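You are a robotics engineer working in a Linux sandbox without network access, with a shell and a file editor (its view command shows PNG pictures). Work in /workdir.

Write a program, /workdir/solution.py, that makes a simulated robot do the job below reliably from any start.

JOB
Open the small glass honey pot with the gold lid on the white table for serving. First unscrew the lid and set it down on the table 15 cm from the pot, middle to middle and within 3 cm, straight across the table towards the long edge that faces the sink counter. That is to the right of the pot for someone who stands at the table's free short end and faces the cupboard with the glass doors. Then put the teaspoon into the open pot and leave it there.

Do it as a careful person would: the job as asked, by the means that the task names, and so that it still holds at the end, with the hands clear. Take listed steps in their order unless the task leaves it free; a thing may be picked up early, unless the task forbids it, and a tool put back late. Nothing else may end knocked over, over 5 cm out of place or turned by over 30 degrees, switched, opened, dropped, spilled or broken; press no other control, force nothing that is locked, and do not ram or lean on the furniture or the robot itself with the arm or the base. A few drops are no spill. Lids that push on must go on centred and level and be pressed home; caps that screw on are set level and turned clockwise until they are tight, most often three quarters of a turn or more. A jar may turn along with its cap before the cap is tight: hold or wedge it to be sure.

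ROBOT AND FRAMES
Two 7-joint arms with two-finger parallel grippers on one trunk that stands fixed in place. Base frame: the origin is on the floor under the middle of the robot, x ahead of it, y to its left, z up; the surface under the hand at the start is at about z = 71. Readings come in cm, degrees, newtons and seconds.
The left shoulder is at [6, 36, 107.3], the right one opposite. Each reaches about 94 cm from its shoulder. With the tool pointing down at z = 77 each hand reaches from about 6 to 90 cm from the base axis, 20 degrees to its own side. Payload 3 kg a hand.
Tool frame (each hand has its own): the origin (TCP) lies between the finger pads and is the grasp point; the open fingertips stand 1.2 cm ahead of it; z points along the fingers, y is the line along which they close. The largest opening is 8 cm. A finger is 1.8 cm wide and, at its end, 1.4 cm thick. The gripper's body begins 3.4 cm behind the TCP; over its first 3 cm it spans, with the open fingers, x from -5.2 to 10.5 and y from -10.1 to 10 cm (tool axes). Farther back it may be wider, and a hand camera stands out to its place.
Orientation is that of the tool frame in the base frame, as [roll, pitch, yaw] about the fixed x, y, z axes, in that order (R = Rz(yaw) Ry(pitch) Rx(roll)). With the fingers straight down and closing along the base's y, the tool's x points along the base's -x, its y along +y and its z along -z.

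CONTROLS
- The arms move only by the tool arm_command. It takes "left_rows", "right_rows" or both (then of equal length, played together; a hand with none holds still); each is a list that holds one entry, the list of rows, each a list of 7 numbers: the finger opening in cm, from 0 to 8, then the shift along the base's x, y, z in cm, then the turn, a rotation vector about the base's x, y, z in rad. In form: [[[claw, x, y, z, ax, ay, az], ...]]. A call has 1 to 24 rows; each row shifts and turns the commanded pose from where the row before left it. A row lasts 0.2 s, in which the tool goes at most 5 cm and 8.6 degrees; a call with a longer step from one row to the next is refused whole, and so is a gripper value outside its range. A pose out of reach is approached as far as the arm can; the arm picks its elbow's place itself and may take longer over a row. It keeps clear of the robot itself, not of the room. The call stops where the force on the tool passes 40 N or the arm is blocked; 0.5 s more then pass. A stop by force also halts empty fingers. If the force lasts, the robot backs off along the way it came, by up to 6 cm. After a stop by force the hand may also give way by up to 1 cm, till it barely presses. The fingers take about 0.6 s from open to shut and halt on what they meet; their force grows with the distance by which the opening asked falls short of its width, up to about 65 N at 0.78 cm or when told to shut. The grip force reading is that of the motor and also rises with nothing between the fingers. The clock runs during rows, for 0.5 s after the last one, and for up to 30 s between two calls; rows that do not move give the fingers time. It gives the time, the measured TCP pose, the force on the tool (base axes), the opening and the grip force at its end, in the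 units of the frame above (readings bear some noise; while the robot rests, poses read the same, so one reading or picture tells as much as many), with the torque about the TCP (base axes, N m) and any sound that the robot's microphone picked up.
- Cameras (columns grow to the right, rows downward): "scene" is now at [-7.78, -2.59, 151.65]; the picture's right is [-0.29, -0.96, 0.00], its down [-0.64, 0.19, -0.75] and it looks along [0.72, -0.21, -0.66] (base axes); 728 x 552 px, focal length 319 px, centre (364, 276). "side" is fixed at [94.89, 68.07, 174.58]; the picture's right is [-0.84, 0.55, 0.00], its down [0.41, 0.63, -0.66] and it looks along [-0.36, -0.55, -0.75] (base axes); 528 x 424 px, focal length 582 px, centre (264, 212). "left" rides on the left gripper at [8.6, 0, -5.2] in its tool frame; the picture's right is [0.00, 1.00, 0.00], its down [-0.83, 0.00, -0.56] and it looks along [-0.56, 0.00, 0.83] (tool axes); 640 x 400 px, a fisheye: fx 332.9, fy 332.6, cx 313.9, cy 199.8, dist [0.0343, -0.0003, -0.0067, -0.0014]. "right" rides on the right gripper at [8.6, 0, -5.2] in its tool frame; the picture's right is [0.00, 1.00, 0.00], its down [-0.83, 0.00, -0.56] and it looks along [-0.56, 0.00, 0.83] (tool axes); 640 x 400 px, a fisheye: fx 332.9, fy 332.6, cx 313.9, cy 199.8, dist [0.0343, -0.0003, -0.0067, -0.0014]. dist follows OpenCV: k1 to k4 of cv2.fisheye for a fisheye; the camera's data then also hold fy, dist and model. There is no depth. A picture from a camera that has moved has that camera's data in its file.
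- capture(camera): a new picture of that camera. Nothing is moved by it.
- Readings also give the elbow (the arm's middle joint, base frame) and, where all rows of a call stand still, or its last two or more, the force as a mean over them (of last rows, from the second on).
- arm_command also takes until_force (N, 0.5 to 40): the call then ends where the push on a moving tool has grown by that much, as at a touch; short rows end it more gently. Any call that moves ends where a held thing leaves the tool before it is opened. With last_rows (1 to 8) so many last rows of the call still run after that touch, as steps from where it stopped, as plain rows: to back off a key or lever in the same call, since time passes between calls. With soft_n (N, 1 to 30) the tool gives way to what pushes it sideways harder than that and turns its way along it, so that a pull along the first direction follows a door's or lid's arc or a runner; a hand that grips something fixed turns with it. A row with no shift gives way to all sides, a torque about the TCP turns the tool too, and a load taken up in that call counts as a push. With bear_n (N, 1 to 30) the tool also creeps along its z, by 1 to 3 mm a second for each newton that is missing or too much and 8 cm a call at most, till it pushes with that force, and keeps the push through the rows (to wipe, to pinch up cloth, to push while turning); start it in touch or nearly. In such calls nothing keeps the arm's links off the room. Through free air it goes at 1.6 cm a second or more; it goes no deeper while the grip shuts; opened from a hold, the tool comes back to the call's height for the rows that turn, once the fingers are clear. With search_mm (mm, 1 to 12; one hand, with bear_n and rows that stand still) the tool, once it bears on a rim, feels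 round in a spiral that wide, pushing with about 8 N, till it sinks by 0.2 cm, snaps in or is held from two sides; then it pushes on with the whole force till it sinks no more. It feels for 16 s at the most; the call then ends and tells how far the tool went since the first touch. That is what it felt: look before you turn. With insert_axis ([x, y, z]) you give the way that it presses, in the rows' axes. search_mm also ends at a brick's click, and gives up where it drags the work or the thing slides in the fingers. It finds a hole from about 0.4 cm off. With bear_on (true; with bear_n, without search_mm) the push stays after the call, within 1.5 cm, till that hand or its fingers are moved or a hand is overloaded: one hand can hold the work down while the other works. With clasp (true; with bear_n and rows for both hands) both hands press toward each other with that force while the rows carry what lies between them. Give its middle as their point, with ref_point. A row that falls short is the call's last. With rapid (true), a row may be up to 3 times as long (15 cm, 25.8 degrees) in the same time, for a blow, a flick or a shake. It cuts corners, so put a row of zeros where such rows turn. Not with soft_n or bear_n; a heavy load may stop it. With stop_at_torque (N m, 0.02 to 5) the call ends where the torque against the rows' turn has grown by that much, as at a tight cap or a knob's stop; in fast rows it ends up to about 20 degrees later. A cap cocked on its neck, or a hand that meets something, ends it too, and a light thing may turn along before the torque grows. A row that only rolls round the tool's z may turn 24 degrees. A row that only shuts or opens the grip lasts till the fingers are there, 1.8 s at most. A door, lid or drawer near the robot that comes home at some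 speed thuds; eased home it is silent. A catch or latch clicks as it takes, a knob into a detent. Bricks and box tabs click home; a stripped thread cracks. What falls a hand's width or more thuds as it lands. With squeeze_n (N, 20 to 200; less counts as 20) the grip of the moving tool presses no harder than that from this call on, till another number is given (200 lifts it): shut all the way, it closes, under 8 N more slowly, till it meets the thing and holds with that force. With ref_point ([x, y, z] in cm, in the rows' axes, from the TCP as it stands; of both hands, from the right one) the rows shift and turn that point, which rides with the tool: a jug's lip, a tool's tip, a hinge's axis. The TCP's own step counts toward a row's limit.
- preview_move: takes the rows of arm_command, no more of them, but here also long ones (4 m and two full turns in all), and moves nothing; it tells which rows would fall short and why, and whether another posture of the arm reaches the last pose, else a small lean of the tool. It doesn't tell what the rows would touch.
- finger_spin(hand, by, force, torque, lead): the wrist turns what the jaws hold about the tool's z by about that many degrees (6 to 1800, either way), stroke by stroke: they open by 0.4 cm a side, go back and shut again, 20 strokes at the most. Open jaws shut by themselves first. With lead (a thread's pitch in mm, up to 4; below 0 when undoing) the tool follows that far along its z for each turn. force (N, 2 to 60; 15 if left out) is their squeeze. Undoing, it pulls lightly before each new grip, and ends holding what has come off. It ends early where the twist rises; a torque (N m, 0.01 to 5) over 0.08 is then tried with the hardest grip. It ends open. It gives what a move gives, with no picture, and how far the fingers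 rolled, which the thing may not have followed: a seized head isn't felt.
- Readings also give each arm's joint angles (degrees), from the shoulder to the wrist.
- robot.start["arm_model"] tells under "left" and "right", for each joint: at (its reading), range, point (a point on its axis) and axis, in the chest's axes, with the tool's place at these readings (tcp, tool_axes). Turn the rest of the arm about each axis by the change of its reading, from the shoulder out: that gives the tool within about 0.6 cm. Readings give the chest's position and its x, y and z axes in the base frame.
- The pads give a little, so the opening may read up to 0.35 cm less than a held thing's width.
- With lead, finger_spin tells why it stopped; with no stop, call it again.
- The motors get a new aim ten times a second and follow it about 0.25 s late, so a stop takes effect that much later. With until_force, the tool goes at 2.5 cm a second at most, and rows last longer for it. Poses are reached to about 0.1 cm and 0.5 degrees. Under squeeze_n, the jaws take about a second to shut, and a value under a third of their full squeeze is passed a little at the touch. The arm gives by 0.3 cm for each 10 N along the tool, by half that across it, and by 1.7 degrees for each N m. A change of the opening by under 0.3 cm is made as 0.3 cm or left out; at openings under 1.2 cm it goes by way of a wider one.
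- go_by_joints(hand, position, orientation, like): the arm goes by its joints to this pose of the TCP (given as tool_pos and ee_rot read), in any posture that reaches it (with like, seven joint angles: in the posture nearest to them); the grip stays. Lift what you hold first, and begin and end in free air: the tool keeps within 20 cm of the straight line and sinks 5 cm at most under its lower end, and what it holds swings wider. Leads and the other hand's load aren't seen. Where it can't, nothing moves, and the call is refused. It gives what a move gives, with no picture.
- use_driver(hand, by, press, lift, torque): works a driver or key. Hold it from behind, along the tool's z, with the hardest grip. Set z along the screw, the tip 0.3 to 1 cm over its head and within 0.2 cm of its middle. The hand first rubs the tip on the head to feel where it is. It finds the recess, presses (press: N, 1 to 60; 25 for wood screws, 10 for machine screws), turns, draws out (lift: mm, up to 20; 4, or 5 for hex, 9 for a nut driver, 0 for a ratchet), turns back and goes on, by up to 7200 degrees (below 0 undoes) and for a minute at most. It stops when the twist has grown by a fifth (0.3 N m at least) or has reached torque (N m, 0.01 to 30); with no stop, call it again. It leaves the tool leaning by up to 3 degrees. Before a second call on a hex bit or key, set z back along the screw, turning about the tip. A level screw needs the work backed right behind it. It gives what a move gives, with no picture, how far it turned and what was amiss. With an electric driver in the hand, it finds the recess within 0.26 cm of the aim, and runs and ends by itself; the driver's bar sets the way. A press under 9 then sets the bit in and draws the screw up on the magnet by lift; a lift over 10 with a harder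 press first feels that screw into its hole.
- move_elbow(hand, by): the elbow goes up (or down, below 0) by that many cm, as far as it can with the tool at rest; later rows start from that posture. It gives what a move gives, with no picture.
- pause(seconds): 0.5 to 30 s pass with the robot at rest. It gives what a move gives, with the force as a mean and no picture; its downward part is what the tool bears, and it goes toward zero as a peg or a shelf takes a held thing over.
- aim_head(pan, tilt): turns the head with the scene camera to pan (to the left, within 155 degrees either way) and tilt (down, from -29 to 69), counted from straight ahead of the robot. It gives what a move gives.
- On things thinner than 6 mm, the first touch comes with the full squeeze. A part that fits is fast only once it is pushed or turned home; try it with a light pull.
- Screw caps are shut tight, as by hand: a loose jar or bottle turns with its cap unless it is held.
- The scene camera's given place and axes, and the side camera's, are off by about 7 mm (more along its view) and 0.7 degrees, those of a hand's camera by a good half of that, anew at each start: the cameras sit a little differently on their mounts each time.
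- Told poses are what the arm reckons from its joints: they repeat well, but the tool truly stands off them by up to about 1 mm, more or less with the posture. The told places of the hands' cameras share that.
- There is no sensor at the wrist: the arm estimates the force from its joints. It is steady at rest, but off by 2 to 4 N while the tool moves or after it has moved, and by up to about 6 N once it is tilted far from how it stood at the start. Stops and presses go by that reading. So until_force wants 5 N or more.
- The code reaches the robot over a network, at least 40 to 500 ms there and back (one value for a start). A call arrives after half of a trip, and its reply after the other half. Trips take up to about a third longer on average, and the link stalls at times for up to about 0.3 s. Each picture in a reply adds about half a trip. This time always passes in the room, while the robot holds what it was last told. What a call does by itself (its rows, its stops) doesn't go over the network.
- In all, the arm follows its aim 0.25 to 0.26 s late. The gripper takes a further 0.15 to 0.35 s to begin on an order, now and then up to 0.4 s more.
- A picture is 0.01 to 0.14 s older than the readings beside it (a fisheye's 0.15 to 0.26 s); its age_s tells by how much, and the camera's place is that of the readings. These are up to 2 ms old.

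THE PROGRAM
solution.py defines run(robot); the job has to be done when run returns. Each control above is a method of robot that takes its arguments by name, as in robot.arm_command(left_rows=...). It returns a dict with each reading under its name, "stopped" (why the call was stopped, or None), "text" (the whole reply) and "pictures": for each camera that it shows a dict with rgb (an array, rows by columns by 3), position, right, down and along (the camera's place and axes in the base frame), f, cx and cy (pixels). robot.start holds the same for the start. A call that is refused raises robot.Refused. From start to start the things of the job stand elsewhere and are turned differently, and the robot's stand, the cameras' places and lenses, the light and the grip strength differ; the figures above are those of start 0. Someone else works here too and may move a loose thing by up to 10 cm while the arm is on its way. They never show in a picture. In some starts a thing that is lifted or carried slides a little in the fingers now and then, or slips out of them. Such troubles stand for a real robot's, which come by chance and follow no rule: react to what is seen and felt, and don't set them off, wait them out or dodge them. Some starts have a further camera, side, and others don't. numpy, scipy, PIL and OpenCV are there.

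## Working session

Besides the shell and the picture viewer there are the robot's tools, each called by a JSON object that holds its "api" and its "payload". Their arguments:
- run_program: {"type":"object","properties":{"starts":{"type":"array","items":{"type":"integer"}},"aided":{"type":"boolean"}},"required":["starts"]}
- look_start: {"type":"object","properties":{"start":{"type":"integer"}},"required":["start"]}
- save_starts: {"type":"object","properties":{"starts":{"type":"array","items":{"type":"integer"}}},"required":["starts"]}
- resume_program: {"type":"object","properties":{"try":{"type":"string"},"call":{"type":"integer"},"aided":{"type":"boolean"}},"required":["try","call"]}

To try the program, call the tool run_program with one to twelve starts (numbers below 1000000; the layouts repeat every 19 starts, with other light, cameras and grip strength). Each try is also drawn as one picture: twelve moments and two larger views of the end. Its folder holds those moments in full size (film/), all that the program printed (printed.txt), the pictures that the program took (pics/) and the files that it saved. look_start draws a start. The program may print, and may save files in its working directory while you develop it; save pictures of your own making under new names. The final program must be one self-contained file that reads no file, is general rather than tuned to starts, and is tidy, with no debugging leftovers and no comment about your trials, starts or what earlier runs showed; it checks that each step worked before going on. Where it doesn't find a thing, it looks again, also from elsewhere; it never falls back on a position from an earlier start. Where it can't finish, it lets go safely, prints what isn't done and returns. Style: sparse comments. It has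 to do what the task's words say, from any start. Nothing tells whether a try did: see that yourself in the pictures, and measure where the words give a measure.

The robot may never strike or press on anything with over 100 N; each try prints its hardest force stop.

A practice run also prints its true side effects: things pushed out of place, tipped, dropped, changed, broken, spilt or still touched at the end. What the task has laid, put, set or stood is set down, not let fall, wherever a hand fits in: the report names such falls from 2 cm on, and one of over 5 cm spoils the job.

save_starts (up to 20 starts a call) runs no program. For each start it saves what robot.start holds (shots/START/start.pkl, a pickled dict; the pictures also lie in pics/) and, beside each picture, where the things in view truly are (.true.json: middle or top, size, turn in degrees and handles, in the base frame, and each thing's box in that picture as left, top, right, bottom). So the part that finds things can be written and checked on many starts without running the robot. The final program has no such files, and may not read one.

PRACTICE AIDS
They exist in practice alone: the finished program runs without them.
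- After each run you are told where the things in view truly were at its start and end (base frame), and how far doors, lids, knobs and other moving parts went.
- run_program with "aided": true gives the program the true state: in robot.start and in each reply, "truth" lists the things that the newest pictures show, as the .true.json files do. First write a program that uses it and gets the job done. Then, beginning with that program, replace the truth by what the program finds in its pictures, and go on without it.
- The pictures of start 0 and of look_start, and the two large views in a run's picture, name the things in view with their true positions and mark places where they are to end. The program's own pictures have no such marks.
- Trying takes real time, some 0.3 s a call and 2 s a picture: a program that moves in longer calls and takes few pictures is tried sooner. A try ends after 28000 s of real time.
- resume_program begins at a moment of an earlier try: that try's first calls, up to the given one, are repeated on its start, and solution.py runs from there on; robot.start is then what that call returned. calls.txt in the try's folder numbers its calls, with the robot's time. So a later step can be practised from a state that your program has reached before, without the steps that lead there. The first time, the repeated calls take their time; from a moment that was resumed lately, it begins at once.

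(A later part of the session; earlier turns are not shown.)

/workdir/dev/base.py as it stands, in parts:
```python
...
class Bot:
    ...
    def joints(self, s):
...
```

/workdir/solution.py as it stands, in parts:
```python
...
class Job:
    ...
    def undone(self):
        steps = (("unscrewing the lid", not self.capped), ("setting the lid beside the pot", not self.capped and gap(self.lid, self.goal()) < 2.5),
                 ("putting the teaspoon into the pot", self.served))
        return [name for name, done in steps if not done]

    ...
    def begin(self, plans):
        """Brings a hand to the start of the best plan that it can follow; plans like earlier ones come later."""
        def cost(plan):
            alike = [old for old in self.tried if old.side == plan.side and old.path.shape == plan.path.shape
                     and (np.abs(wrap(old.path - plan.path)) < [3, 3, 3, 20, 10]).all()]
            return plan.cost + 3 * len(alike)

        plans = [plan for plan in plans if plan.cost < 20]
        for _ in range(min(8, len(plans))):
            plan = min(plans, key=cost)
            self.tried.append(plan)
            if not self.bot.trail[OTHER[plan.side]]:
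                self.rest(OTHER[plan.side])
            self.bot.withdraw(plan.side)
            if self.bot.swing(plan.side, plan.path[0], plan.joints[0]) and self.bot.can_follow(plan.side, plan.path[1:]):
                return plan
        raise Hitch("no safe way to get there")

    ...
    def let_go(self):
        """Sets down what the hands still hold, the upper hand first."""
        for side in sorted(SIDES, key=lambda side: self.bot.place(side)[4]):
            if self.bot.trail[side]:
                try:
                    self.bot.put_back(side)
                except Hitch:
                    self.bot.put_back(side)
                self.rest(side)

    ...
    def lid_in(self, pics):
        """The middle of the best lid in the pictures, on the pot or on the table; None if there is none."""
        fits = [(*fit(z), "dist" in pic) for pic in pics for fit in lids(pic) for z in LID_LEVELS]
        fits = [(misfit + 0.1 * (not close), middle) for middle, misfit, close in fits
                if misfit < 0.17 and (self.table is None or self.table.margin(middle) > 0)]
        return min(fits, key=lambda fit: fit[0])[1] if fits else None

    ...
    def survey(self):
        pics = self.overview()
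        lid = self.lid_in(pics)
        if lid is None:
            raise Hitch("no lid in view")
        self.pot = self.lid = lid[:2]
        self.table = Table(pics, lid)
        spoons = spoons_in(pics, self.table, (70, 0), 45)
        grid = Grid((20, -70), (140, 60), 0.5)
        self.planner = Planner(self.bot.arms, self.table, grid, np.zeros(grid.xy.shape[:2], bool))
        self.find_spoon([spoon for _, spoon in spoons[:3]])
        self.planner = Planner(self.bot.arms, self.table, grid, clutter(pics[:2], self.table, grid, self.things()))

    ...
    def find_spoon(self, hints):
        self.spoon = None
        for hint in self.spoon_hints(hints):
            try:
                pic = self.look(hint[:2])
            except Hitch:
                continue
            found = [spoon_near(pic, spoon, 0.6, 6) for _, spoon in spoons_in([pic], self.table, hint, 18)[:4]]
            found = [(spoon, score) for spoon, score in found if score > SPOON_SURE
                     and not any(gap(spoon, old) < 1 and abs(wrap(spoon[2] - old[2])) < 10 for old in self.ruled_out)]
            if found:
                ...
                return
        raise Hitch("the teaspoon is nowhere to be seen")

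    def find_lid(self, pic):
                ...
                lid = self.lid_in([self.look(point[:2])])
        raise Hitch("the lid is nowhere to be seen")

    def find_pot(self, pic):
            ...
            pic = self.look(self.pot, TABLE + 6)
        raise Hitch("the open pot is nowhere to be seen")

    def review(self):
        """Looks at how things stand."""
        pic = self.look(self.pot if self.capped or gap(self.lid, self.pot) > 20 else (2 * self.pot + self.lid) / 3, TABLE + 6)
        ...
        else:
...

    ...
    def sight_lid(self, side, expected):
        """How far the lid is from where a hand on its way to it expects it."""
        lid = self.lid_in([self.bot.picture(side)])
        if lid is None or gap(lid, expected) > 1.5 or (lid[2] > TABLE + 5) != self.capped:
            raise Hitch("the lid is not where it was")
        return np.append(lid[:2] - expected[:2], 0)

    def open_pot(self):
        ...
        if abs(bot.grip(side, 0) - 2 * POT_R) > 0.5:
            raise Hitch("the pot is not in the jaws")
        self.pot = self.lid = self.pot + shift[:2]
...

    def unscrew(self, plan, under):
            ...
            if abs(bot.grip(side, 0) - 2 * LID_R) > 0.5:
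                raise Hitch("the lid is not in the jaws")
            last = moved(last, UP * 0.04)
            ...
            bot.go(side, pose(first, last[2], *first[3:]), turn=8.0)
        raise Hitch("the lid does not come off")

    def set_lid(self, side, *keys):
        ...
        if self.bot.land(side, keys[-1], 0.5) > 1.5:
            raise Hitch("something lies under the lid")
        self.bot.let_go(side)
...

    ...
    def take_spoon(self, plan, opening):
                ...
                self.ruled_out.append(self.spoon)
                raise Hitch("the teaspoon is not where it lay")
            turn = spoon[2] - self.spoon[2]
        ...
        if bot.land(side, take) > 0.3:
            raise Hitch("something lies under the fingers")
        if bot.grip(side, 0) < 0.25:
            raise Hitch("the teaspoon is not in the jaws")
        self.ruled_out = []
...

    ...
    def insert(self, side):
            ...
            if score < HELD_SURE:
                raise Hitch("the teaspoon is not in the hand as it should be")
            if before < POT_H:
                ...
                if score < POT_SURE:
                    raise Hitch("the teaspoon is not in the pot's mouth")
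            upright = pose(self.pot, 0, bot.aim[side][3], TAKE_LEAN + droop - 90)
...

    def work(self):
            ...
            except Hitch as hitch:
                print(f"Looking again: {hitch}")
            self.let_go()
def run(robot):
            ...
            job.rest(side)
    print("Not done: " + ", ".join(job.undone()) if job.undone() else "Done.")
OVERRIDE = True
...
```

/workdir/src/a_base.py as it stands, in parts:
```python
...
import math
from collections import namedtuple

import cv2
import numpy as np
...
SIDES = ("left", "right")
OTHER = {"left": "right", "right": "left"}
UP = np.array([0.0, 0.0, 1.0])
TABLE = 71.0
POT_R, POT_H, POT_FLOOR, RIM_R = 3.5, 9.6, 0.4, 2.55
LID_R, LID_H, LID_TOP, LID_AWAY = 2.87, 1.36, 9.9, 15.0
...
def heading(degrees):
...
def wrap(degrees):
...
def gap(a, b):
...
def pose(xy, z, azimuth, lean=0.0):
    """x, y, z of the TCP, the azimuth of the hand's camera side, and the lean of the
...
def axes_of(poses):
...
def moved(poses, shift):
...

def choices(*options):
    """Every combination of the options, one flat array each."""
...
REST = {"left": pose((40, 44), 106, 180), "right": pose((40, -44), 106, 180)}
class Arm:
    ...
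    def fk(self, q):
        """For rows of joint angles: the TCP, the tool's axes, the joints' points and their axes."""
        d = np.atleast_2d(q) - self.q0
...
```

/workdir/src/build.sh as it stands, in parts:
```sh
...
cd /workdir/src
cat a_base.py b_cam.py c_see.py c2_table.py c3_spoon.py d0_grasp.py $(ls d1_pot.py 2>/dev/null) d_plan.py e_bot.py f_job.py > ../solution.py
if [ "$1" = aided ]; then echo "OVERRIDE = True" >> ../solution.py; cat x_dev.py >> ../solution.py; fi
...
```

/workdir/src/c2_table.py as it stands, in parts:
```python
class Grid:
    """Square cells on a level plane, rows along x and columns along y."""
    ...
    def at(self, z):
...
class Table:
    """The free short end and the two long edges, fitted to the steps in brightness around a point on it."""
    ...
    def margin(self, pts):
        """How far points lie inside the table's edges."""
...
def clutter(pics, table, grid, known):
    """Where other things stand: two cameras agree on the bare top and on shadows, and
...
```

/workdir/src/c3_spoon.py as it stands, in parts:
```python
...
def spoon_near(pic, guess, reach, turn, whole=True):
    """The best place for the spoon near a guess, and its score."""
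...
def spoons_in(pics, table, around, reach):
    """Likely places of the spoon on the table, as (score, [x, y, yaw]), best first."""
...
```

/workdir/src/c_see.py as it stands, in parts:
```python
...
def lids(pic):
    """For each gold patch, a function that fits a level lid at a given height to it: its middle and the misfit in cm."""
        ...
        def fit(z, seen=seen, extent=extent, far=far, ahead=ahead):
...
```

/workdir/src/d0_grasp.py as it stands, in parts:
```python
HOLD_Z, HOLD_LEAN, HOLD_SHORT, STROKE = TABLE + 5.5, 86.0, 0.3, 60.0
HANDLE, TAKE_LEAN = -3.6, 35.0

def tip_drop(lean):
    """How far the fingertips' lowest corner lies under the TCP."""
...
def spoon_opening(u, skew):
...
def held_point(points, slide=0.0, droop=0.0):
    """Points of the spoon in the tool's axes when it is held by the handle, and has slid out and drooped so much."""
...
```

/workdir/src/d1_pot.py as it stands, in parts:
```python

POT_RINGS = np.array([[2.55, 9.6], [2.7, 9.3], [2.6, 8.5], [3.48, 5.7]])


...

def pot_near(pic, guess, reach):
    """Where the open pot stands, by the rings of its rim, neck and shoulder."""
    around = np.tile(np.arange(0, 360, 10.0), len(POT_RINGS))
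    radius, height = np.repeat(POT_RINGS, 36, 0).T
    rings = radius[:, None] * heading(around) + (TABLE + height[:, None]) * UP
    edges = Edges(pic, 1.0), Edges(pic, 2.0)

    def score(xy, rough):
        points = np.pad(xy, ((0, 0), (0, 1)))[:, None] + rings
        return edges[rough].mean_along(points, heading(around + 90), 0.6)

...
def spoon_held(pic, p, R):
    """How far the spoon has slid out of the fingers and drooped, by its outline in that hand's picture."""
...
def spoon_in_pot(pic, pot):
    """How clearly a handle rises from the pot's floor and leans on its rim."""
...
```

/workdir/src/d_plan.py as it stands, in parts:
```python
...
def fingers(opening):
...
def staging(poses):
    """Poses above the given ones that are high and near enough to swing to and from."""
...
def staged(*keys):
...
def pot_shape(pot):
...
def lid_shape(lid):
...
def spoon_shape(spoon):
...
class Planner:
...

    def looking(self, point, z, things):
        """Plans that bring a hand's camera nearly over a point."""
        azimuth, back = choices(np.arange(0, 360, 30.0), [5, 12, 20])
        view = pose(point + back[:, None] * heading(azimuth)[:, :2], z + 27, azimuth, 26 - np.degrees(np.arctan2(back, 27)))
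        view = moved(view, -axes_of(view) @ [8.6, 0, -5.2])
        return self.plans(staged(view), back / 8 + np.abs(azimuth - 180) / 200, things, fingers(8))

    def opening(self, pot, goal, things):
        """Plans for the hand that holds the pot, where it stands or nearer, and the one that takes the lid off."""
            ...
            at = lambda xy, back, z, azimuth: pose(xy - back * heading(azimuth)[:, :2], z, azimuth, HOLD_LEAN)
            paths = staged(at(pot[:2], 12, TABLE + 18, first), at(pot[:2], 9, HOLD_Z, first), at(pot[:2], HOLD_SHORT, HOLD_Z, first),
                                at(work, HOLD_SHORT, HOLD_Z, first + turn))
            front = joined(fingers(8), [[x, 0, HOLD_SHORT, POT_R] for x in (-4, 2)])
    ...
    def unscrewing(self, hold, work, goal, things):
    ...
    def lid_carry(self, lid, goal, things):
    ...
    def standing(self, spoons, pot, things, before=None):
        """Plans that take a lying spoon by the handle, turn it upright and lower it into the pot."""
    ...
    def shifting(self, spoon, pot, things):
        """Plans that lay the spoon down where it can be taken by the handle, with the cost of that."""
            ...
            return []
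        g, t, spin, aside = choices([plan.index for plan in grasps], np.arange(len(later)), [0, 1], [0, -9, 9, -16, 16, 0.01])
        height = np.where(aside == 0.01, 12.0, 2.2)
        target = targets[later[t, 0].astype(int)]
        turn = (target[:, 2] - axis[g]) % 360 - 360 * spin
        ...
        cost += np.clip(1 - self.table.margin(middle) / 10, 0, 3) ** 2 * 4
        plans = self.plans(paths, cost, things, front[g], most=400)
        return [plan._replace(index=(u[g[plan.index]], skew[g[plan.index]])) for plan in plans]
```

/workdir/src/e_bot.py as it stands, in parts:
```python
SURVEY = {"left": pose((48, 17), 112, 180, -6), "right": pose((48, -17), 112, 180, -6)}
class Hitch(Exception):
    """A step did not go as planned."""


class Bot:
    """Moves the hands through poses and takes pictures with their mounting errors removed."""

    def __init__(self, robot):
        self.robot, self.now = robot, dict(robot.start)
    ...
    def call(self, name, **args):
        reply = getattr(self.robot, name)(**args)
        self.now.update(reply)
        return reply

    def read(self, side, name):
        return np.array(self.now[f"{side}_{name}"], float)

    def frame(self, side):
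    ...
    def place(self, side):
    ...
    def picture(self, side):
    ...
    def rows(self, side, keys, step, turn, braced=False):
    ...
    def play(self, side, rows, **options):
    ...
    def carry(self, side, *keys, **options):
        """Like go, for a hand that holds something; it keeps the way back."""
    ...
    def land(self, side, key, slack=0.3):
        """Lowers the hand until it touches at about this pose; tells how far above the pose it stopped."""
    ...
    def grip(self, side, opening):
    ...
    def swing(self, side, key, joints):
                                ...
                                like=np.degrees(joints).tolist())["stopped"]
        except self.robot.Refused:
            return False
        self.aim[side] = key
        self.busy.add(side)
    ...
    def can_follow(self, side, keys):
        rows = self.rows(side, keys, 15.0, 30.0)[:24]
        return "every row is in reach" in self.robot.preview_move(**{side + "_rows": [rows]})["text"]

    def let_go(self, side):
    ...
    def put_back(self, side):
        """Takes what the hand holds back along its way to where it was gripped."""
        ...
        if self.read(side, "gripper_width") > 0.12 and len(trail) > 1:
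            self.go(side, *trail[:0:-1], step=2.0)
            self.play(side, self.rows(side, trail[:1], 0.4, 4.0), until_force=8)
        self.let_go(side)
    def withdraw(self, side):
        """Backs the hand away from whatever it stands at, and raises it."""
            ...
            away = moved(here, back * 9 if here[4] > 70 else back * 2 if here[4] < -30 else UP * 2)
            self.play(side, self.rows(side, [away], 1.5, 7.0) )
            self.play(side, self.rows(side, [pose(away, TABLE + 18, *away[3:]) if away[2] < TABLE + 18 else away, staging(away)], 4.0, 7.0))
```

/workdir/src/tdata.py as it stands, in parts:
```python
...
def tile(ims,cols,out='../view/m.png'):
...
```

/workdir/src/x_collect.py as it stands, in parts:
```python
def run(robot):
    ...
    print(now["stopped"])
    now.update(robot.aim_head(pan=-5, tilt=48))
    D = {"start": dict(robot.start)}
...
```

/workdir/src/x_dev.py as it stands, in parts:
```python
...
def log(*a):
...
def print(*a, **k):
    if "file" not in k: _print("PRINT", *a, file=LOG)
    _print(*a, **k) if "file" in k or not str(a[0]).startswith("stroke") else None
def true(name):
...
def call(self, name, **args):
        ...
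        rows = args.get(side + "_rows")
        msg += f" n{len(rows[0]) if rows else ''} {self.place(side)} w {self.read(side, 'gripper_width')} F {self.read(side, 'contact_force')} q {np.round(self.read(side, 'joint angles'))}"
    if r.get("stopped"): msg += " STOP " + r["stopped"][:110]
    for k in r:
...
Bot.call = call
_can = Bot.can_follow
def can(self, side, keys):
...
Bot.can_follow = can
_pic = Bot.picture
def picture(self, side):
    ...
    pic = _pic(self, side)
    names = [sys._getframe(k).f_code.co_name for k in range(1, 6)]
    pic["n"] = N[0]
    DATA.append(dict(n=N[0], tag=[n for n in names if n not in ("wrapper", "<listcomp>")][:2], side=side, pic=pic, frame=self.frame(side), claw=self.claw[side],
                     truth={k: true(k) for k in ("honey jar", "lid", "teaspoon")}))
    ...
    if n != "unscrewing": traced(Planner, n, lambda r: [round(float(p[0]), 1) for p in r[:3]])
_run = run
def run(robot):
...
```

```bash
cd /workdir/src; cp -r /workdir/src /workdir/src_bak_$(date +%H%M); python - <<'EOF'
import re
def sub(f, a, b):
    s=open(f).read(); assert s.count(a)==1, (f,a,s.count(a)); open(f,'w').write(s.replace(a,b))

sub('a_base.py','from collections import namedtuple\n','from collections import namedtuple\nfrom contextlib import suppress\n')
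sub('a_base.py','''def choices(*options):''','''def ridden(xy, before, after):
    """Where a point ends that rides along with something which goes from one x, y, yaw to another."""
    turn = after[2] - before[2]
    return after[:2] + (xy - before[:2]) @ heading(np.array([turn, turn + 90]))[:, :2]


def choices(*options):''')

sub('d0_grasp.py','HANDLE, TAKE_LEAN = -3.6, 35.0','HANDLE, TAKE_LEAN = -4.1, 35.0')

sub('d1_pot.py','''POT_RINGS = np.array([[2.55, 9.6], [2.7, 9.3], [2.6, 8.5], [3.48, 5.7]])
''','''# Radius and height of the rings that show on the open pot from above, and of its mouth from close by.
POT_RINGS = np.array([[2.55, 9.6], [2.7, 9.3], [2.6, 8.5], [3.48, 5.7]])
MOUTH_RINGS = np.array([[2.6, 9.45], [2.6, 8.9]])
''')
sub('d1_pot.py','''def pot_near(pic, guess, reach):
    """Where the open pot stands, by the rings of its rim, neck and shoulder."""
    around = np.tile(np.arange(0, 360, 10.0), len(POT_RINGS))
    radius, height = np.repeat(POT_RINGS, 36, 0).T
    rings = radius[:, None] * heading(around) + (TABLE + height[:, None]) * UP
''','''def pot_near(pic, guess, reach, rings=POT_RINGS):
    """Where the open pot stands, and how well its rings show there."""
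    around = np.tile(np.arange(0, 360, 10.0), len(rings))
    radius, height = np.repeat(rings, 36, 0).T
    outline = radius[:, None] * heading(around) + (TABLE + height[:, None]) * UP
''')
sub('d1_pot.py','[:, None] + rings\n','[:, None] + outline\n')

sub('d_plan.py','''    def looking(self, point, z, things):
        """Plans that bring a hand's camera nearly over a point."""
        azimuth, back = choices(np.arange(0, 360, 30.0), [5, 12, 20])
        view = pose(point + back[:, None] * heading(azimuth)[:, :2], z + 27, azimuth, 26 - np.degrees(np.arctan2(back, 27)))
        view = moved(view, -axes_of(view) @ [8.6, 0, -5.2])
        return self.plans(staged(view), back / 8 + np.abs(azimuth - 180) / 200, things, fingers(8))
''','''    def looking(self, point, z, things, earlier):
        """Plans that bring a hand's camera nearly over a point, away from where earlier pictures were taken."""
        azimuth, back = choices(np.arange(0, 360, 30.0), [5, 12, 20])
        eye = pose(point + back[:, None] * heading(azimuth)[:, :2], z + 27, azimuth, 26 - np.degrees(np.arctan2(back, 27)))
        cost = back / 8 + np.abs(azimuth - 180) / 200 + sum(np.maximum(22 - gap(eye, pic["position"]), 0) / 3 for pic in earlier)
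        return self.plans(staged(moved(eye, -axes_of(eye) @ [8.6, 0, -5.2])), cost, things, fingers(8))
''')
sub('d_plan.py','''at(pot[:2], HOLD_SHORT, HOLD_Z, first),
                                at(work''','''at(pot[:2], HOLD_SHORT, HOLD_Z, first),
                           at(work''')
s=open('d_plan.py').read().replace('\n                            pose(','\n                       pose('); open('d_plan.py','w').write(s)
sub('d_plan.py','''        g, t, spin, aside = choices([plan.index for plan in grasps], np.arange(len(later)), [0, 1], [0, -9, 9, -16, 16, 0.01])
        height = np.where(aside == 0.01, 12.0, 2.2)
''','''        routes = np.array([[0, 2.2], [-9, 2.2], [9, 2.2], [-16, 2.2], [16, 2.2], [0, 12]])
        g, t, spin, route = choices([plan.index for plan in grasps], np.arange(len(later)), [0, 1], np.arange(len(routes)))
        aside, height = routes[route].T
''')
sub('d_plan.py','''        plans = self.plans(paths, cost, things, front[g], most=400)
        return [plan._replace(index=(u[g[plan.index]], skew[g[plan.index]])) for plan in plans]
''','''        return self.plans(paths, cost, things, front[g], most=400)
''')

sub('e_bot.py','''    """A step did not go as planned."""

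''','''    """A step did not go as planned."""


class Lost(Hitch):
    """A thing was looked for everywhere and not found."""

''')
sub('e_bot.py','''        reply = getattr(self.robot, name)(**args)
        self.now.update(reply)
''','''        try:
            reply = getattr(self.robot, name)(**args)
        except self.robot.Refused as refusal:
            raise Hitch(f"{name} was refused: {refusal}") from refusal
        self.now.update(reply)
''')
sub('e_bot.py','''        except self.robot.Refused:
            return False
''','''        except Hitch:
            return False
''')
sub('e_bot.py','''        return "every row is in reach" in self.robot.preview_move(**{side + "_rows": [rows]})["text"]
''','''        return "every row is in reach" in self.call("preview_move", **{side + "_rows": [rows]})["text"]
''')
sub('e_bot.py','''            self.go(side, *trail[:0:-1], step=2.0)
            self.play''','''            with suppress(Hitch):
                self.go(side, *trail[:0:-1], step=2.0)
            self.play''')
sub('e_bot.py','''            self.play(side, self.rows(side, [away], 1.5, 7.0) )
            self.play(side, self.rows(side, [pose(away, TABLE + 18, *away[3:]) if away[2] < TABLE + 18 else away, staging(away)], 4.0, 7.0))
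''','''            above = pose(away, max(away[2], TABLE + 18), *away[3:])
            self.play(side, self.rows(side, [away], 1.5, 7.0))
            self.play(side, self.rows(side, [above, staging(above)], 4.0, 7.0))
''')
EOF
cat > f_job.py <<'EOF'


LID_LEVELS = TABLE + LID_TOP - LID_H / 2, TABLE + LID_H / 2
# The least scores at which a thing counts as seen.
SPOON_SURE, HELD_SURE, STANDING_SURE, POT_SURE, MOUTH_SURE = 0.45, 0.38, 0.32, 0.53, 0.24


class Job:
    def __init__(self, robot):
        self.bot = Bot(robot)
        self.table = self.planner = self.pot = self.lid = self.spoon = None
        self.capped, self.served = True, False
        self.tried, self.ruled_out, self.spoon_trail = [], [], []

    def goal(self):
        return self.pot + LID_AWAY * self.table.right[:2]

    def things(self, pot=True, lid=True, spoon=True):
        return ((pot_shape(self.pot) if pot else []) + (lid_shape(self.lid) if lid and not self.capped else [])
                + (spoon_shape(self.spoon) if spoon and self.spoon is not None else []))

    def undone(self):
        steps = {"unscrewing the lid": not self.capped,
                 "setting the lid beside the pot": not self.capped and gap(self.lid, self.goal()) < 2.5,
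                 "putting the teaspoon into the pot": self.served}
        return [name for name, done in steps.items() if not done]

    def begin(self, plans):
        """Brings a hand to the start of the best plan that it can follow; plans like earlier ones come later."""
        def cost(plan):
            alike = [old for old in self.tried if old.side == plan.side and old.path.shape == plan.path.shape
                     and (np.abs(wrap(old.path - plan.path)) < [3, 3, 3, 20, 10]).all()]
            return plan.cost + 3 * len(alike)

        plans = [plan for plan in plans if plan.cost < 20]
        for _ in range(min(8, len(plans))):
            plan = min(plans, key=cost)
            self.tried.append(plan)
            if not self.bot.trail[OTHER[plan.side]]:
                self.rest(OTHER[plan.side])
            self.bot.withdraw(plan.side)
            if self.bot.swing(plan.side, plan.path[0], plan.joints[0]) and self.bot.can_follow(plan.side, plan.path[1:]):
                return plan
        raise Hitch("no safe way to get there")

    def rest(self, side):
        if side in self.bot.busy:
            self.bot.withdraw(side)
            if self.bot.swing(side, REST[side], self.bot.arms[side].rest):
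                self.bot.busy.discard(side)

    def let_go(self):
        """Sets down what the hands still hold, the upper hand first."""
        for side in sorted(SIDES, key=lambda side: self.bot.place(side)[4]):
            if self.bot.trail[side]:
                self.bot.put_back(side)
                self.rest(side)

    def overview(self):
        for side in SIDES:
            self.rest(side)
        for side in SIDES:
            self.bot.swing(side, SURVEY[side], self.bot.arms[side].rest)
            self.bot.grip(side, 8)
        self.bot.call("aim_head", pan=-5, tilt=48)
        return [self.bot.picture(side) for side in SIDES] + [self.bot.call("capture", camera="scene")["pictures"]["scene"]]

    def look(self, point, z=TABLE, earlier=()):
        plan = self.begin(self.planner.looking(point, z, self.things(), earlier))
        self.bot.grip(plan.side, 8)
        self.bot.go(plan.side, plan.path[1], step=4.0)
        return self.bot.picture(plan.side)

    def views_of_pot(self, first, count):
        """The given picture, then new ones, each from another side."""
        pics = [first]
        yield first
        while len(pics) < count:
            pics.append(self.look(self.pot, TABLE + 6, pics))
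            yield pics[-1]

    def lid_in(self, pics):
        """The middle of the best lid in the pictures, on the pot or on the table; None if there is none."""
        fits = [(*fit(z), "dist" in pic) for pic in pics for fit in lids(pic) for z in LID_LEVELS]
        fits = [(misfit + 0.1 * (not close), middle) for middle, misfit, close in fits
                if misfit < 0.17 and (self.table is None or self.table.margin(middle) > 0)]
        return min(fits, key=lambda fit: fit[0])[1] if fits else None

    def sweep(self):
        xy = Grid((48, -36), (95, 45), 18.0).xy.reshape(-1, 2)
        return sorted(xy[self.table.margin(xy) > -4], key=lambda point: gap(point, self.pot))

    def survey(self):
        pics = self.overview()
        lid = self.lid_in(pics)
        if lid is None:
            raise Lost("no lid in view")
        self.pot = self.lid = lid[:2]
        self.table = Table(pics, lid)
        grid = Grid((20, -70), (140, 60), 0.5)
        self.planner = Planner(self.bot.arms, self.table, grid, np.zeros(grid.xy.shape[:2], bool))
        with suppress(Hitch):
            self.find_spoon(self.likely_spoons(pics))
        self.planner = Planner(self.bot.arms, self.table, grid, clutter(pics[:2], self.table, grid, self.things()))

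    def likely_spoons(self, pics):
        return [spoon for _, spoon in spoons_in(pics, self.table, (70, 0), 45)[:3]]

    def spoon_hints(self, first):
        yield from first
        yield from self.likely_spoons(self.overview())
        yield from self.sweep()

    def find_spoon(self, hints):
        self.spoon = None
        for hint in self.spoon_hints(hints):
            with suppress(Hitch):
                pic = self.look(hint[:2])
                found = [spoon_near(pic, spoon, 0.6, 6) for _, spoon in spoons_in([pic], self.table, hint, 18)[:4]]
                found = [(spoon, score) for spoon, score in found if score > SPOON_SURE
                         and not any(gap(spoon, old) < 1 and abs(wrap(spoon[2] - old[2])) < 10 for old in self.ruled_out)]
                if found:
                    self.spoon = max(found, key=lambda f: f[1])[0]
                    return
        self.ruled_out = []
        raise Lost("the teaspoon is nowhere to be seen")

    def find_lid(self, pic):
        lid = self.lid_in([pic])
        for point in [self.lid, None, *self.sweep()]:
            if lid is not None:
                break
            with suppress(Hitch):
                point = self.lid_in(self.overview()) if point is None else point
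                lid = None if point is None else self.lid_in([self.look(point[:2])])
        if lid is None:
            raise Lost("the lid is nowhere to be seen")
        return lid

    def find_pot(self, first):
        for pic in self.views_of_pot(first, 4):
            pot, score = pot_near(pic, self.pot, 11)
            if score > POT_SURE:
                return pot, pic
        raise Lost("the open pot is nowhere to be seen")

    def review(self):
        """Looks at how things stand."""
        pic = self.look(self.pot if self.capped or gap(self.lid, self.pot) > 20 else (2 * self.pot + self.lid) / 3, TABLE + 6)
        lid = self.find_lid(pic)
        self.lid, self.capped = lid[:2], lid[2] > TABLE + 5
        if self.capped:
            self.pot = self.lid
        else:
            self.pot, pic = self.find_pot(pic)
            self.served = self.spoon is None and any(spoon_in_pot(view, self.pot) > STANDING_SURE for view in self.views_of_pot(pic, 4))

    def sight_lid(self, side, expected):
        """How far the lid is from where a hand on its way to it expects it."""
        lid = self.lid_in([self.bot.picture(side)])
        if lid is None or gap(lid, expected) > 1.5 or (lid[2] > TABLE + 5) != self.capped:
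            raise Hitch("the lid is not where it was")
        return np.append(lid[:2] - expected[:2], 0)

    def open_pot(self):
        bot, things = self.bot, self.things(pot=False)
        hold = self.begin([hold._replace(cost=cost) for cost, hold, _ in self.planner.opening(self.pot, self.goal(), things)])
        side, (_, high, low, grip, work) = hold.side, hold.path
        bot.grip(side, 8)
        shift = np.zeros(3)
        for key in (high, low, low + (grip - low) / 3):
            bot.go(side, moved(key, shift), step=2.5)
            shift = self.sight_lid(side, self.pot)
        bot.go(side, moved(grip, shift), step=1.5, until_force=12)
        if abs(bot.grip(side, 0) - 2 * POT_R) > 0.5:
            raise Hitch("the pot is not in the jaws")
        self.pot = self.lid = self.pot + shift[:2]
        if gap(work, grip) > 1 or work[3] != grip[3]:
            bot.carry(side, moved(bot.aim[side], UP * 0.4), moved(work, UP * 0.4), step=2.0)
            bot.go(side, work, step=0.2)
        here = bot.place(side)
        under = here[:2] + HOLD_SHORT * heading(here[3])[:2]
        hold = hold._replace(path=np.array([*hold.path[:3], moved(grip, shift), here]), joints=[np.radians(bot.read(side, "joint angles"))])
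        top = self.begin(self.planner.unscrewing(hold, under, self.goal(), things))
        self.unscrew(top, under)
        self.set_lid(top.side, *top.path[4:])

    def unscrew(self, plan, under):
        """Turns the lid stroke by stroke, until a light pull finds it free."""
        bot, side = self.bot, plan.side
        tension = lambda: bot.read(OTHER[side], "contact_force")[2] - bot.read(side, "contact_force")[2]
        bot.grip(side, 7.6)
        bot.go(side, plan.path[1])
        first, last = moved(plan.path[2:4], self.sight_lid(side, under) / 2)
        bot.go(side, moved(first, UP * 2))
        bot.go(side, first, step=1.0, until_force=12)
        for _ in range(12):
            if abs(bot.grip(side, 0) - 2 * LID_R) > 0.5:
                raise Hitch("the lid is not in the jaws")
            last = moved(last, UP * 0.04)
            bot.go(side, last, turn=5.0, braced=True)
            bot.trail[side] = [last]
            slack = tension()
            bot.go(side, moved(last, UP * 0.85), step=0.22, braced=True)
            if tension() - slack < 11:
                return bot.carry(side, moved(last, UP * 2), step=0.5, until_force=12)
            bot.go(side, last, step=0.3, braced=True)
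            bot.grip(side, 7.6)
            bot.go(side, pose(first, last[2], *first[3:]), turn=8.0)
        raise Hitch("the lid does not come off")

    def set_lid(self, side, *keys):
        self.bot.carry(side, *keys[:-1])
        if self.bot.land(side, keys[-1], 0.5) > 1.5:
            raise Hitch("something lies under the lid")
        self.bot.let_go(side)
        self.lid, self.capped = keys[-1][:2], False
        self.rest(side)

    def move_lid(self):
        plan = self.begin(self.planner.lid_carry(self.lid, self.goal(), self.things(lid=False)))
        bot, side = self.bot, plan.side
        bot.grip(side, 8)
        bot.go(side, plan.path[1])
        take, lift = moved(plan.path[2:4], self.sight_lid(side, self.lid))
        bot.go(side, moved(take, UP * 2.5))
        bot.go(side, take, step=0.5, until_force=8)
        if abs(bot.grip(side, 0) - 2 * LID_R) > 0.5:
            raise Hitch("the lid is not in the jaws")
        self.set_lid(side, lift, *plan.path[4:])

    def take_spoon(self, plan):
        """Follows the plan down to the lying spoon, looking on the way, and lifts it. Tells the pose that gripped it."""
        bot, side, take = self.bot, plan.side, plan.path[2]
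        along = (take[:2] - self.spoon[:2]) @ heading(self.spoon[2])[:2]
        bot.grip(side, spoon_opening(along, (take[3] - self.spoon[2] + 90) % 180 - 90))
        for height in (9, 3):
            bot.go(side, moved(take, UP * height))
            spoon, score = spoon_near(bot.picture(side), self.spoon, 1.2, 9, whole=False)
            if score < SPOON_SURE:
                self.ruled_out.append(self.spoon)
                raise Hitch("the teaspoon is not where it lay")
            take = pose(ridden(take[:2], self.spoon, spoon), take[2], take[3] + spoon[2] - self.spoon[2], take[4])
            self.spoon = spoon
        if bot.land(side, take) > 0.3:
            raise Hitch("something lies under the fingers")
        if bot.grip(side, 0) < 0.25:
            raise Hitch("the teaspoon is not in the jaws")
        self.ruled_out = []
        bot.carry(side, pose(take, plan.path[3, 2], *take[3:]), step=1.5)
        return take

    def move_spoon(self):
        """Stands the spoon in the pot; one that lies badly for that is first laid down another way."""
        self.find_spoon(self.spoon_trail if self.spoon is None else [self.spoon])
        things = self.things(spoon=False)
        direct = self.planner.standing(self.spoon[None], self.pot, things)
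        indirect = [] if direct and direct[0].cost < 5 else self.planner.shifting(self.spoon, self.pot, things)
        plan = self.begin(direct + indirect)
        bot, side, take, put = self.bot, plan.side, self.take_spoon(plan), plan.path[-1]
        if any(plan is other for other in direct):
            self.spoon, self.spoon_trail = None, [self.spoon, plan.path[4], self.pot]
            bot.carry(side, *plan.path[4:6])
            self.insert(side)
        else:
            bot.carry(side, *plan.path[4:6])
            bot.land(side, put)
            bot.let_go(side)
            self.spoon = np.append(ridden(self.spoon[:2], take[[0, 1, 3]], put[[0, 1, 3]]), self.spoon[2] + put[3] - take[3])

    def insert(self, side):
        """Lowers the upright spoon into the pot as it sits in the fingers. These stay above the rim."""
        bot = self.bot
        (slide, droop), score = spoon_held(bot.picture(side), *bot.frame(side))
        if score < HELD_SURE:
            raise Hitch("the teaspoon is not in the hand as it should be")
        upright = pose(self.pot, TABLE, bot.aim[side][3], TAKE_LEAN + droop - 90)
        bottom = moved(upright, UP * (POT_FLOOR + 2.2) - axes_of(upright) @ held_point([5, 0, 0.9], slide, droop))
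        short = max(TABLE + POT_H + 0.3 + tip_drop(upright[4]) - bottom[2], 0)
        if short > 3:
            raise Hitch("the teaspoon has slid too far into the fingers")
        bot.carry(side, moved(bottom, UP * (POT_H + 1)), step=1.5)
        bot.carry(side, moved(bottom, UP * (POT_H - 3.2)), step=0.5, until_force=8)
        if pot_near(bot.picture(side), self.pot, 1.2, MOUTH_RINGS)[1] < MOUTH_SURE:
            raise Hitch("the teaspoon is not in the pot's mouth")
        bot.carry(side, moved(bottom, UP * short), step=0.5, until_force=8)
        bot.grip(side, 2.0)

    def work(self):
        patience = 18
        while patience > 0:
            patience -= 1
            try:
                if self.planner is None:
                    self.survey()
                self.review()
                if self.capped:
                    self.open_pot()
                elif gap(self.lid, self.goal()) > 1.2:
                    self.move_lid()
                elif not self.served:
                    self.move_spoon()
                else:
                    return
            except Hitch as hitch:
                print(f"Looking again: {hitch}")
                patience -= 4 * isinstance(hitch, Lost)
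            self.let_go()


def run(robot):
    job = Job(robot)
    try:
        job.work()
    except Hitch as hitch:
        print(f"Giving up: {hitch}")
    finally:
        with suppress(Hitch):
            job.let_go()
            for side in SIDES:
                job.rest(side)
    print("Not done: " + ", ".join(job.undone()) if job.undone() else "Done.")
EOF
python - <<'EOF'
s=open('/workdir/src/x_dev.py').read()
a=s.index('_can = Bot.can_follow'); b=s.index('_pic = Bot.picture')
s=s[:a]+s[b:]
s=s.replace('''    if r.get("stopped"): msg''','''    if name == "preview_move":
        msg = msg[:24] + ("" if "every row is in reach" in r["text"] else " PREVIEW " + r["text"][:400])
    if r.get("stopped"): msg''')
s=s.replace('def pot_near(pic, guess, reach):','def pot_near(pic, guess, reach, rings=None):')
s=s.replace('''_run = run''','''_go = Bot.go
def go(self, side, *keys, **k):
    pull = k.get("step") == 0.22
    T = lambda: self.read(OTHER[side], "contact_force")[2] - self.read(side, "contact_force")[2]
    t = T()
    _go(self, side, *keys, **k)
    if pull: log(f"pull {T() - t:.1f}")
Bot.go = go
_run = run''')
s=s.replace('''if "file" in k or not str(a[0]).startswith("stroke") else None''','')
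s=s.replace('''("wrapper", "<listcomp>")][:2]''','''("wrapper", "<listcomp>", "<genexpr>")][:3]''').replace('range(1, 6)]','range(1, 7)]')
open('/workdir/src/x_dev.py','w').write(s)
EOF
./build.sh dev; grep -n "preview_move" -r ../runs/013_start5/calls.txt | head -3; python t11.py h
```

```text
11:11 13.8 s preview_move
17:17 20.0 s preview_move
21:21 25.5 s preview_move
012_start0 103 true [-0.7  0. ] seen [-0.45  0.5 ] 0.56 t 0.4 | z 93.7 pot [-0.87  1.29] 0.09
012_start0 106 true [-0.75  0.  ] seen [-0.55 -0.25] 0.40 t 0.3 | z 88.4 pot [ 0.63 -0.31] 0.25
013_start1 137 true [-0.75  2.5 ] seen [-0.75  3.5 ] 0.64 t 0.3 | z 93.6 pot [-1.47 -1.81] 0.07
013_start1 140 true [-1.05  2.  ] seen [-0.95  5.  ] 0.50 t 0.3 | z 88.5 pot [-0.12 -0.06] 0.30
013_start2 188 true [-1.85  6.  ] seen [-1.45  1.25] 0.52 t 0.4 | z 93.5 pot [-0.27  0.94] 0.11
013_start2 191 true [-1.8  6. ] seen [-1.45  6.5 ] 0.29 t 0.3 | z 87.5 pot [ 0.53 -0.81] 0.21
013_start3 151 true [-0.7 -2. ] seen [-0.65  0.5 ] 0.53 t 0.4 | z 93.6 pot [1.73 0.79] 0.07
013_start3 154 true [-0.75 -2.  ] seen [-0.4 11. ] 0.42 t 0.3 | z 88.4 pot [-0.12 -0.11] 0.30
013_start4 107 true [-0.55  1.5 ] seen [-0.45  0.5 ] 0.54 t 0.3 | z 93.6 pot [-1.47  0.89] 0.04
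013_start4 110 true [-0.55  1.5 ] seen [-0.55  0.5 ] 0.32 t 0.3 | z 88.6 pot [-0.22  0.44] 0.28
013_start5 110 true [-0.95  1.5 ] seen [-0.7   1.25] 0.52 t 0.3 | z 93.5 pot [-0.72 -1.61] 0.10
013_start5 113 true [-0.9  1.5] seen [-0.7   1.25] 0.47 t 0.3 | z 88.2 pot [-0.37  0.79] 0.25
013_start6 130 true [-0.4  0. ] seen [-0.25 -1.  ] 0.61 t 0.3 | z 93.6 pot [0.63 0.79] 0.03
013_start6 133 true [-0.45 -1.  ] seen [-0.25 -1.  ] 0.50 t 0.3 | z 88.8 pot [-0.27 -0.61] 0.26
013_start7 130 true [-0.35  1.5 ] seen [-0.05  2.75] 0.53 t 0.3 | z 93.6 pot [ 1.13 -0.61] 0.04
013_start7 133 true [-0.35  1.  ] seen [ 0.05 11.  ] 0.36 t 0.3 | z 88.9 pot [-0.27 -0.11] 0.32
013_start8 109 true [-0.5  1. ] seen [-0.55  1.25] 0.71 t 0.3 | z 93.5 pot [ 0.13 -1.46] 0.03
013_start8 112 true [-0.6 -1. ] seen [-0.55  2.  ] 0.55 t 0.3 | z 88.7 pot [0.03 0.14] 0.36
013_start9 135 true [-1.35  5.5 ] seen [-1.15  5.75] 0.65 t 0.4 | z 93.5 pot [ 0.38 -1.71] 0.03
013_start9 138 true [-1.35  6.5 ] seen [-1.25  5.75] 0.48 t 0.3 | z 88.0 pot [0.03 0.54] 0.29
```

{"api": "run_program", "payload": {"starts": [2,9,10,11,12,13,14,15,16,17,18], "aided": true}}

```text
start 2: the program ran to its end; ended at 289 s after 177 calls; force stops 0; side effects: none; picture: runs/014_start2/film.png
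truly, at the start (base frame, cm): honey jar middle [52.7, 4.0, 75.8], turned -135.0 degrees; lid middle [52.7, 4.0, 80.2], turned -135.0 degrees; work table top [119.2, -46.3, 71.0], turned -135.0 degrees; teaspoon middle [82.0, -3.7, 71.7], turned -124.0 degrees; plastic cup middle [80.6, -36.8, 76.0], turned -135.0 degrees; plastic cup middle [86.3, -28.3, 76.0], turned -95.0 degrees
truly, at the end (base frame, cm): honey jar middle [52.7, 4.0, 75.8], turned -135.0 degrees; lid middle [42.0, -6.7, 71.7], turned 174.0 degrees; work table top [119.2, -46.3, 71.0], turned -135.0 degrees; teaspoon middle [51.9, 5.4, 78.2], turned -61.0 degrees; honey jar top [52.7, 4.0, 71.4], turned -135.0 degrees
Looking again: stopped in row 1 (right hand): the held thing left the tool; the commanded pose is now the measured one
Done.

start 9: the program ran to its end; ended at 241 s after 123 calls; force stops 0; side effects: none; picture: runs/014_start9/film.png
truly, at the start (base frame, cm): honey jar middle [74.3, -11.8, 75.8], turned -135.0 degrees; lid middle [74.3, -11.8, 80.2], turned -135.0 degrees; work table top [122.7, -49.8, 71.0], turned -135.0 degrees; teaspoon middle [82.5, 11.4, 71.7], turned -28.0 degrees; honey jar top [74.3, -11.8, 71.4], turned -135.0 degrees
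truly, at the end (base frame, cm): honey jar middle [74.4, -12.0, 75.8], turned -132.0 degrees; lid middle [63.9, -22.5, 71.7], turned 166.0 degrees; work table top [122.7, -49.8, 71.0], turned -135.0 degrees; teaspoon middle [74.6, -13.4, 78.2], turned 89.0 degrees; honey jar top [74.4, -12.0, 71.4], turned -132.0 degrees
Done.

start 10: the program ran to its end; ended at 417 s after 212 calls; force stops 0; side effects: none; picture: runs/014_start10/film.png
truly, at the start (base frame, cm): honey jar middle [85.5, 5.7, 75.8], turned -135.0 degrees; lid middle [85.5, 5.7, 80.2], turned -135.0 degrees; work table top [126.2, -46.3, 71.0], turned -135.0 degrees; teaspoon middle [89.4, -6.3, 71.7], turned 172.0 degrees; honey jar top [85.5, 5.7, 71.4], turned -135.0 degrees
truly, at the end (base frame, cm): honey jar middle [85.6, 5.6, 75.8], turned -135.0 degrees; lid middle [75.0, -4.9, 71.7], turned 166.0 degrees; work table top [126.2, -46.3, 71.0], turned -135.0 degrees; teaspoon middle [87.0, 5.4, 78.2], turned -168.0 degrees; honey jar top [85.6, 5.6, 71.4], turned -135.0 degrees
Looking again: the teaspoon is not where it lay
Done.

start 11: the program ran to its end; ended at 235 s after 123 calls; force stops 0; side effects: none; picture: runs/014_start11/film.png
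truly, at the start (base frame, cm): honey jar middle [74.8, -5.4, 75.8], turned -135.0 degrees; lid middle [74.8, -5.4, 80.2], turned -135.0 degrees; work table top [126.2, -39.2, 71.0], turned -135.0 degrees; teaspoon middle [82.6, 31.0, 71.7], turned 70.0 degrees; honey jar top [74.8, -5.4, 71.4], turned -135.0 degrees
truly, at the end (base frame, cm): honey jar middle [74.9, -5.4, 75.8], turned -134.0 degrees; lid middle [64.1, -15.7, 71.7], turned 167.0 degrees; work table top [126.2, -39.2, 71.0], turned -135.0 degrees; teaspoon middle [74.8, -7.0, 78.2], turned 84.0 degrees; honey jar top [74.9, -5.4, 71.4], turned -134.0 degrees
Done.

start 12: the program ran to its end; ended at 933 s after 562 calls; force stops 1, the hardest at 40 N; side effects: none; picture: runs/014_start12/film.png
truly, at the start (base frame, cm): honey jar middle [74.9, 24.1, 75.8], turned -135.0 degrees; lid middle [74.9, 24.1, 80.2], turned -135.0 degrees; work table top [122.7, -42.8, 71.0], turned -135.0 degrees; teaspoon middle [87.7, 18.8, 71.7], turned -58.0 degrees; honey jar top [74.9, 24.1, 71.4], turned -135.0 degrees
truly, at the end (base frame, cm): honey jar middle [75.0, 24.0, 75.8], turned -135.0 degrees; lid middle [64.3, 13.3, 71.7], turned 165.0 degrees; work table top [122.7, -42.8, 71.0], turned -135.0 degrees; teaspoon middle [92.2, 21.8, 71.7], turned -44.0 degrees; honey jar top [75.0, 24.0, 71.4], turned -135.0 degrees
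Looking again: the teaspoon is not in the jaws
Looking again: the teaspoon is not in the jaws
Looking again: the teaspoon is not in the jaws
Looking again: the teaspoon is not in the jaws
Looking again: the teaspoon is not in the jaws
Looking again: the teaspoon is not in the jaws
Looking again: the teaspoon is not in the jaws
Looking again: the teaspoon is not in the jaws
Looking again: the teaspoon is not in the jaws
Looking again: the teaspoon is not where it lay
Looking again: the teaspoon is not where it lay
Looking again: the teaspoon is nowhere to be seen
Not done: putting the teaspoon into the pot

start 13: the program ran to its end; ended at 358 s after 220 calls; force stops 1, the hardest at 40 N; side effects: none; picture: runs/014_start13/film.png
truly, at the start (base frame, cm): honey jar middle [75.0, 7.6, 75.8], turned -135.0 degrees; lid middle [75.0, 7.6, 80.2], turned -135.0 degrees; work table top [122.7, -42.8, 71.0], turned -135.0 degrees; teaspoon middle [85.7, 26.0, 71.7], turned -108.0 degrees; honey jar top [75.0, 7.6, 71.4], turned -135.0 degrees; plastic cup middle [81.5, -30.5, 76.0], turned -135.0 degrees; plastic cup middle [87.1, -22.0, 76.0], turned -95.0 degrees
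truly, at the end (base frame, cm): honey jar middle [75.1, 7.5, 75.8], turned -135.0 degrees; lid middle [64.1, -3.3, 71.7], turned -137.0 degrees; work table top [122.7, -42.8, 71.0], turned -135.0 degrees; teaspoon middle [76.1, 8.8, 78.2], turned -141.0 degrees; honey jar top [75.1, 7.5, 71.4], turned -135.0 degrees
Looking again: the teaspoon is not where it lay
Looking again: the teaspoon is not in the jaws
Looking again: the teaspoon is not in the jaws
Done.

start 14: the program ran to its end; ended at 586 s after 295 calls; force stops 0; side effects: none; picture: runs/014_start14/film.png
truly, at the start (base frame, cm): honey jar middle [72.1, -3.7, 75.8], turned -135.0 degrees; lid middle [72.1, -3.7, 80.2], turned -135.0 degrees; teaspoon middle [82.7, 1.6, 71.7], turned 125.0 degrees; honey jar top [72.1, -3.7, 71.4], turned -135.0 degrees
truly, at the end (base frame, cm): honey jar middle [72.1, -3.7, 75.8], turned -135.0 degrees; lid middle [61.5, -14.0, 71.7], turned 104.0 degrees; work table top [122.7, -42.8, 71.0], turned -135.0 degrees; teaspoon middle [71.6, -5.0, 78.1], turned 59.0 degrees; honey jar top [72.1, -3.7, 71.4], turned -135.0 degrees
Looking again: the teaspoon is not in the jaws
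Looking again: the teaspoon is not in the jaws
Looking again: the teaspoon is not in the jaws
Looking again: the teaspoon is not in the jaws
Looking again: the teaspoon is not in the jaws
Done.

start 15: the program ran to its end; ended at 225 s after 121 calls; force stops 0; side effects: none; picture: runs/014_start15/film.png
truly, at the start (base frame, cm): honey jar middle [70.6, -0.2, 75.8], turned -135.0 degrees; lid middle [70.6, -0.2, 80.2], turned -135.0 degrees; work table top [126.2, -46.3, 71.0], turned -135.0 degrees; teaspoon middle [92.4, -17.3, 71.7], turned 19.0 degrees; honey jar top [70.6, -0.2, 71.4], turned -135.0 degrees
truly, at the end (base frame, cm): honey jar middle [70.7, -0.2, 75.8], turned -135.0 degrees; lid middle [59.9, -10.5, 71.7], turned 105.0 degrees; work table top [126.2, -46.3, 71.0], turned -135.0 degrees; teaspoon middle [70.6, 1.3, 78.2], turned -87.0 degrees; honey jar top [70.7, -0.2, 71.4], turned -135.0 degrees
Done.

start 16: the program ran to its end; ended at 260 s after 155 calls; force stops 0; side effects: none; picture: runs/014_start16/film.png
truly, at the start (base frame, cm): honey jar middle [90.4, 16.4, 75.8], turned -135.0 degrees; lid middle [90.4, 16.4, 80.2], turned -135.0 degrees; work table top [122.7, -42.8, 71.0], turned -135.0 degrees; teaspoon middle [70.4, 11.4, 71.7], turned 76.0 degrees; honey jar top [90.4, 16.4, 71.4], turned -135.0 degrees
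truly, at the end (base frame, cm): honey jar middle [90.4, 16.5, 75.8], turned -135.0 degrees; lid middle [80.1, 5.8, 71.7], turned 107.0 degrees; work table top [122.7, -42.8, 71.0], turned -135.0 degrees; teaspoon middle [91.0, 15.1, 78.2], turned 116.0 degrees; honey jar top [90.4, 16.5, 71.4], turned -135.0 degrees
Done.

start 17: the program ran to its end; ended at 270 s after 162 calls; force stops 0; side effects: none; picture: runs/014_start17/film.png
truly, at the start (base frame, cm): honey jar middle [64.9, 1.7, 75.8], turned -90.0 degrees; lid middle [64.9, 1.7, 80.2], turned -90.0 degrees; teaspoon middle [76.7, 4.1, 71.7], turned 77.0 degrees; honey jar top [64.9, 1.7, 71.4], turned -90.0 degrees
truly, at the end (base frame, cm): honey jar middle [65.1, 1.8, 75.8], turned -90.0 degrees; lid middle [65.1, -13.2, 71.7], turned -150.0 degrees; work table top [122.0, -18.5, 71.0], turned -90.0 degrees; teaspoon middle [65.1, 0.3, 78.2], turned 91.0 degrees; honey jar top [65.1, 1.8, 71.4], turned -90.0 degrees
Done.

start 18: the program ran to its end; ended at 214 s after 122 calls; force stops 0; side effects: none; picture: runs/014_start18/film.png
truly, at the start (base frame, cm): honey jar middle [62.1, -1.4, 75.8], turned -90.0 degrees; lid middle [62.1, -1.4, 80.2], turned -90.0 degrees; work table top [127.0, -13.5, 71.0], turned -90.0 degrees; teaspoon middle [57.4, 12.7, 71.7], turned -12.0 degrees; honey jar top [62.1, -1.4, 71.4], turned -90.0 degrees
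truly, at the end (base frame, cm): honey jar middle [62.0, -1.3, 75.8], turned -90.0 degrees; lid middle [62.1, -16.2, 71.7], turned 146.0 degrees; teaspoon middle [62.5, 0.2, 78.2], turned -104.0 degrees; honey jar top [62.0, -1.3, 71.4], turned -90.0 degrees
Done.
```

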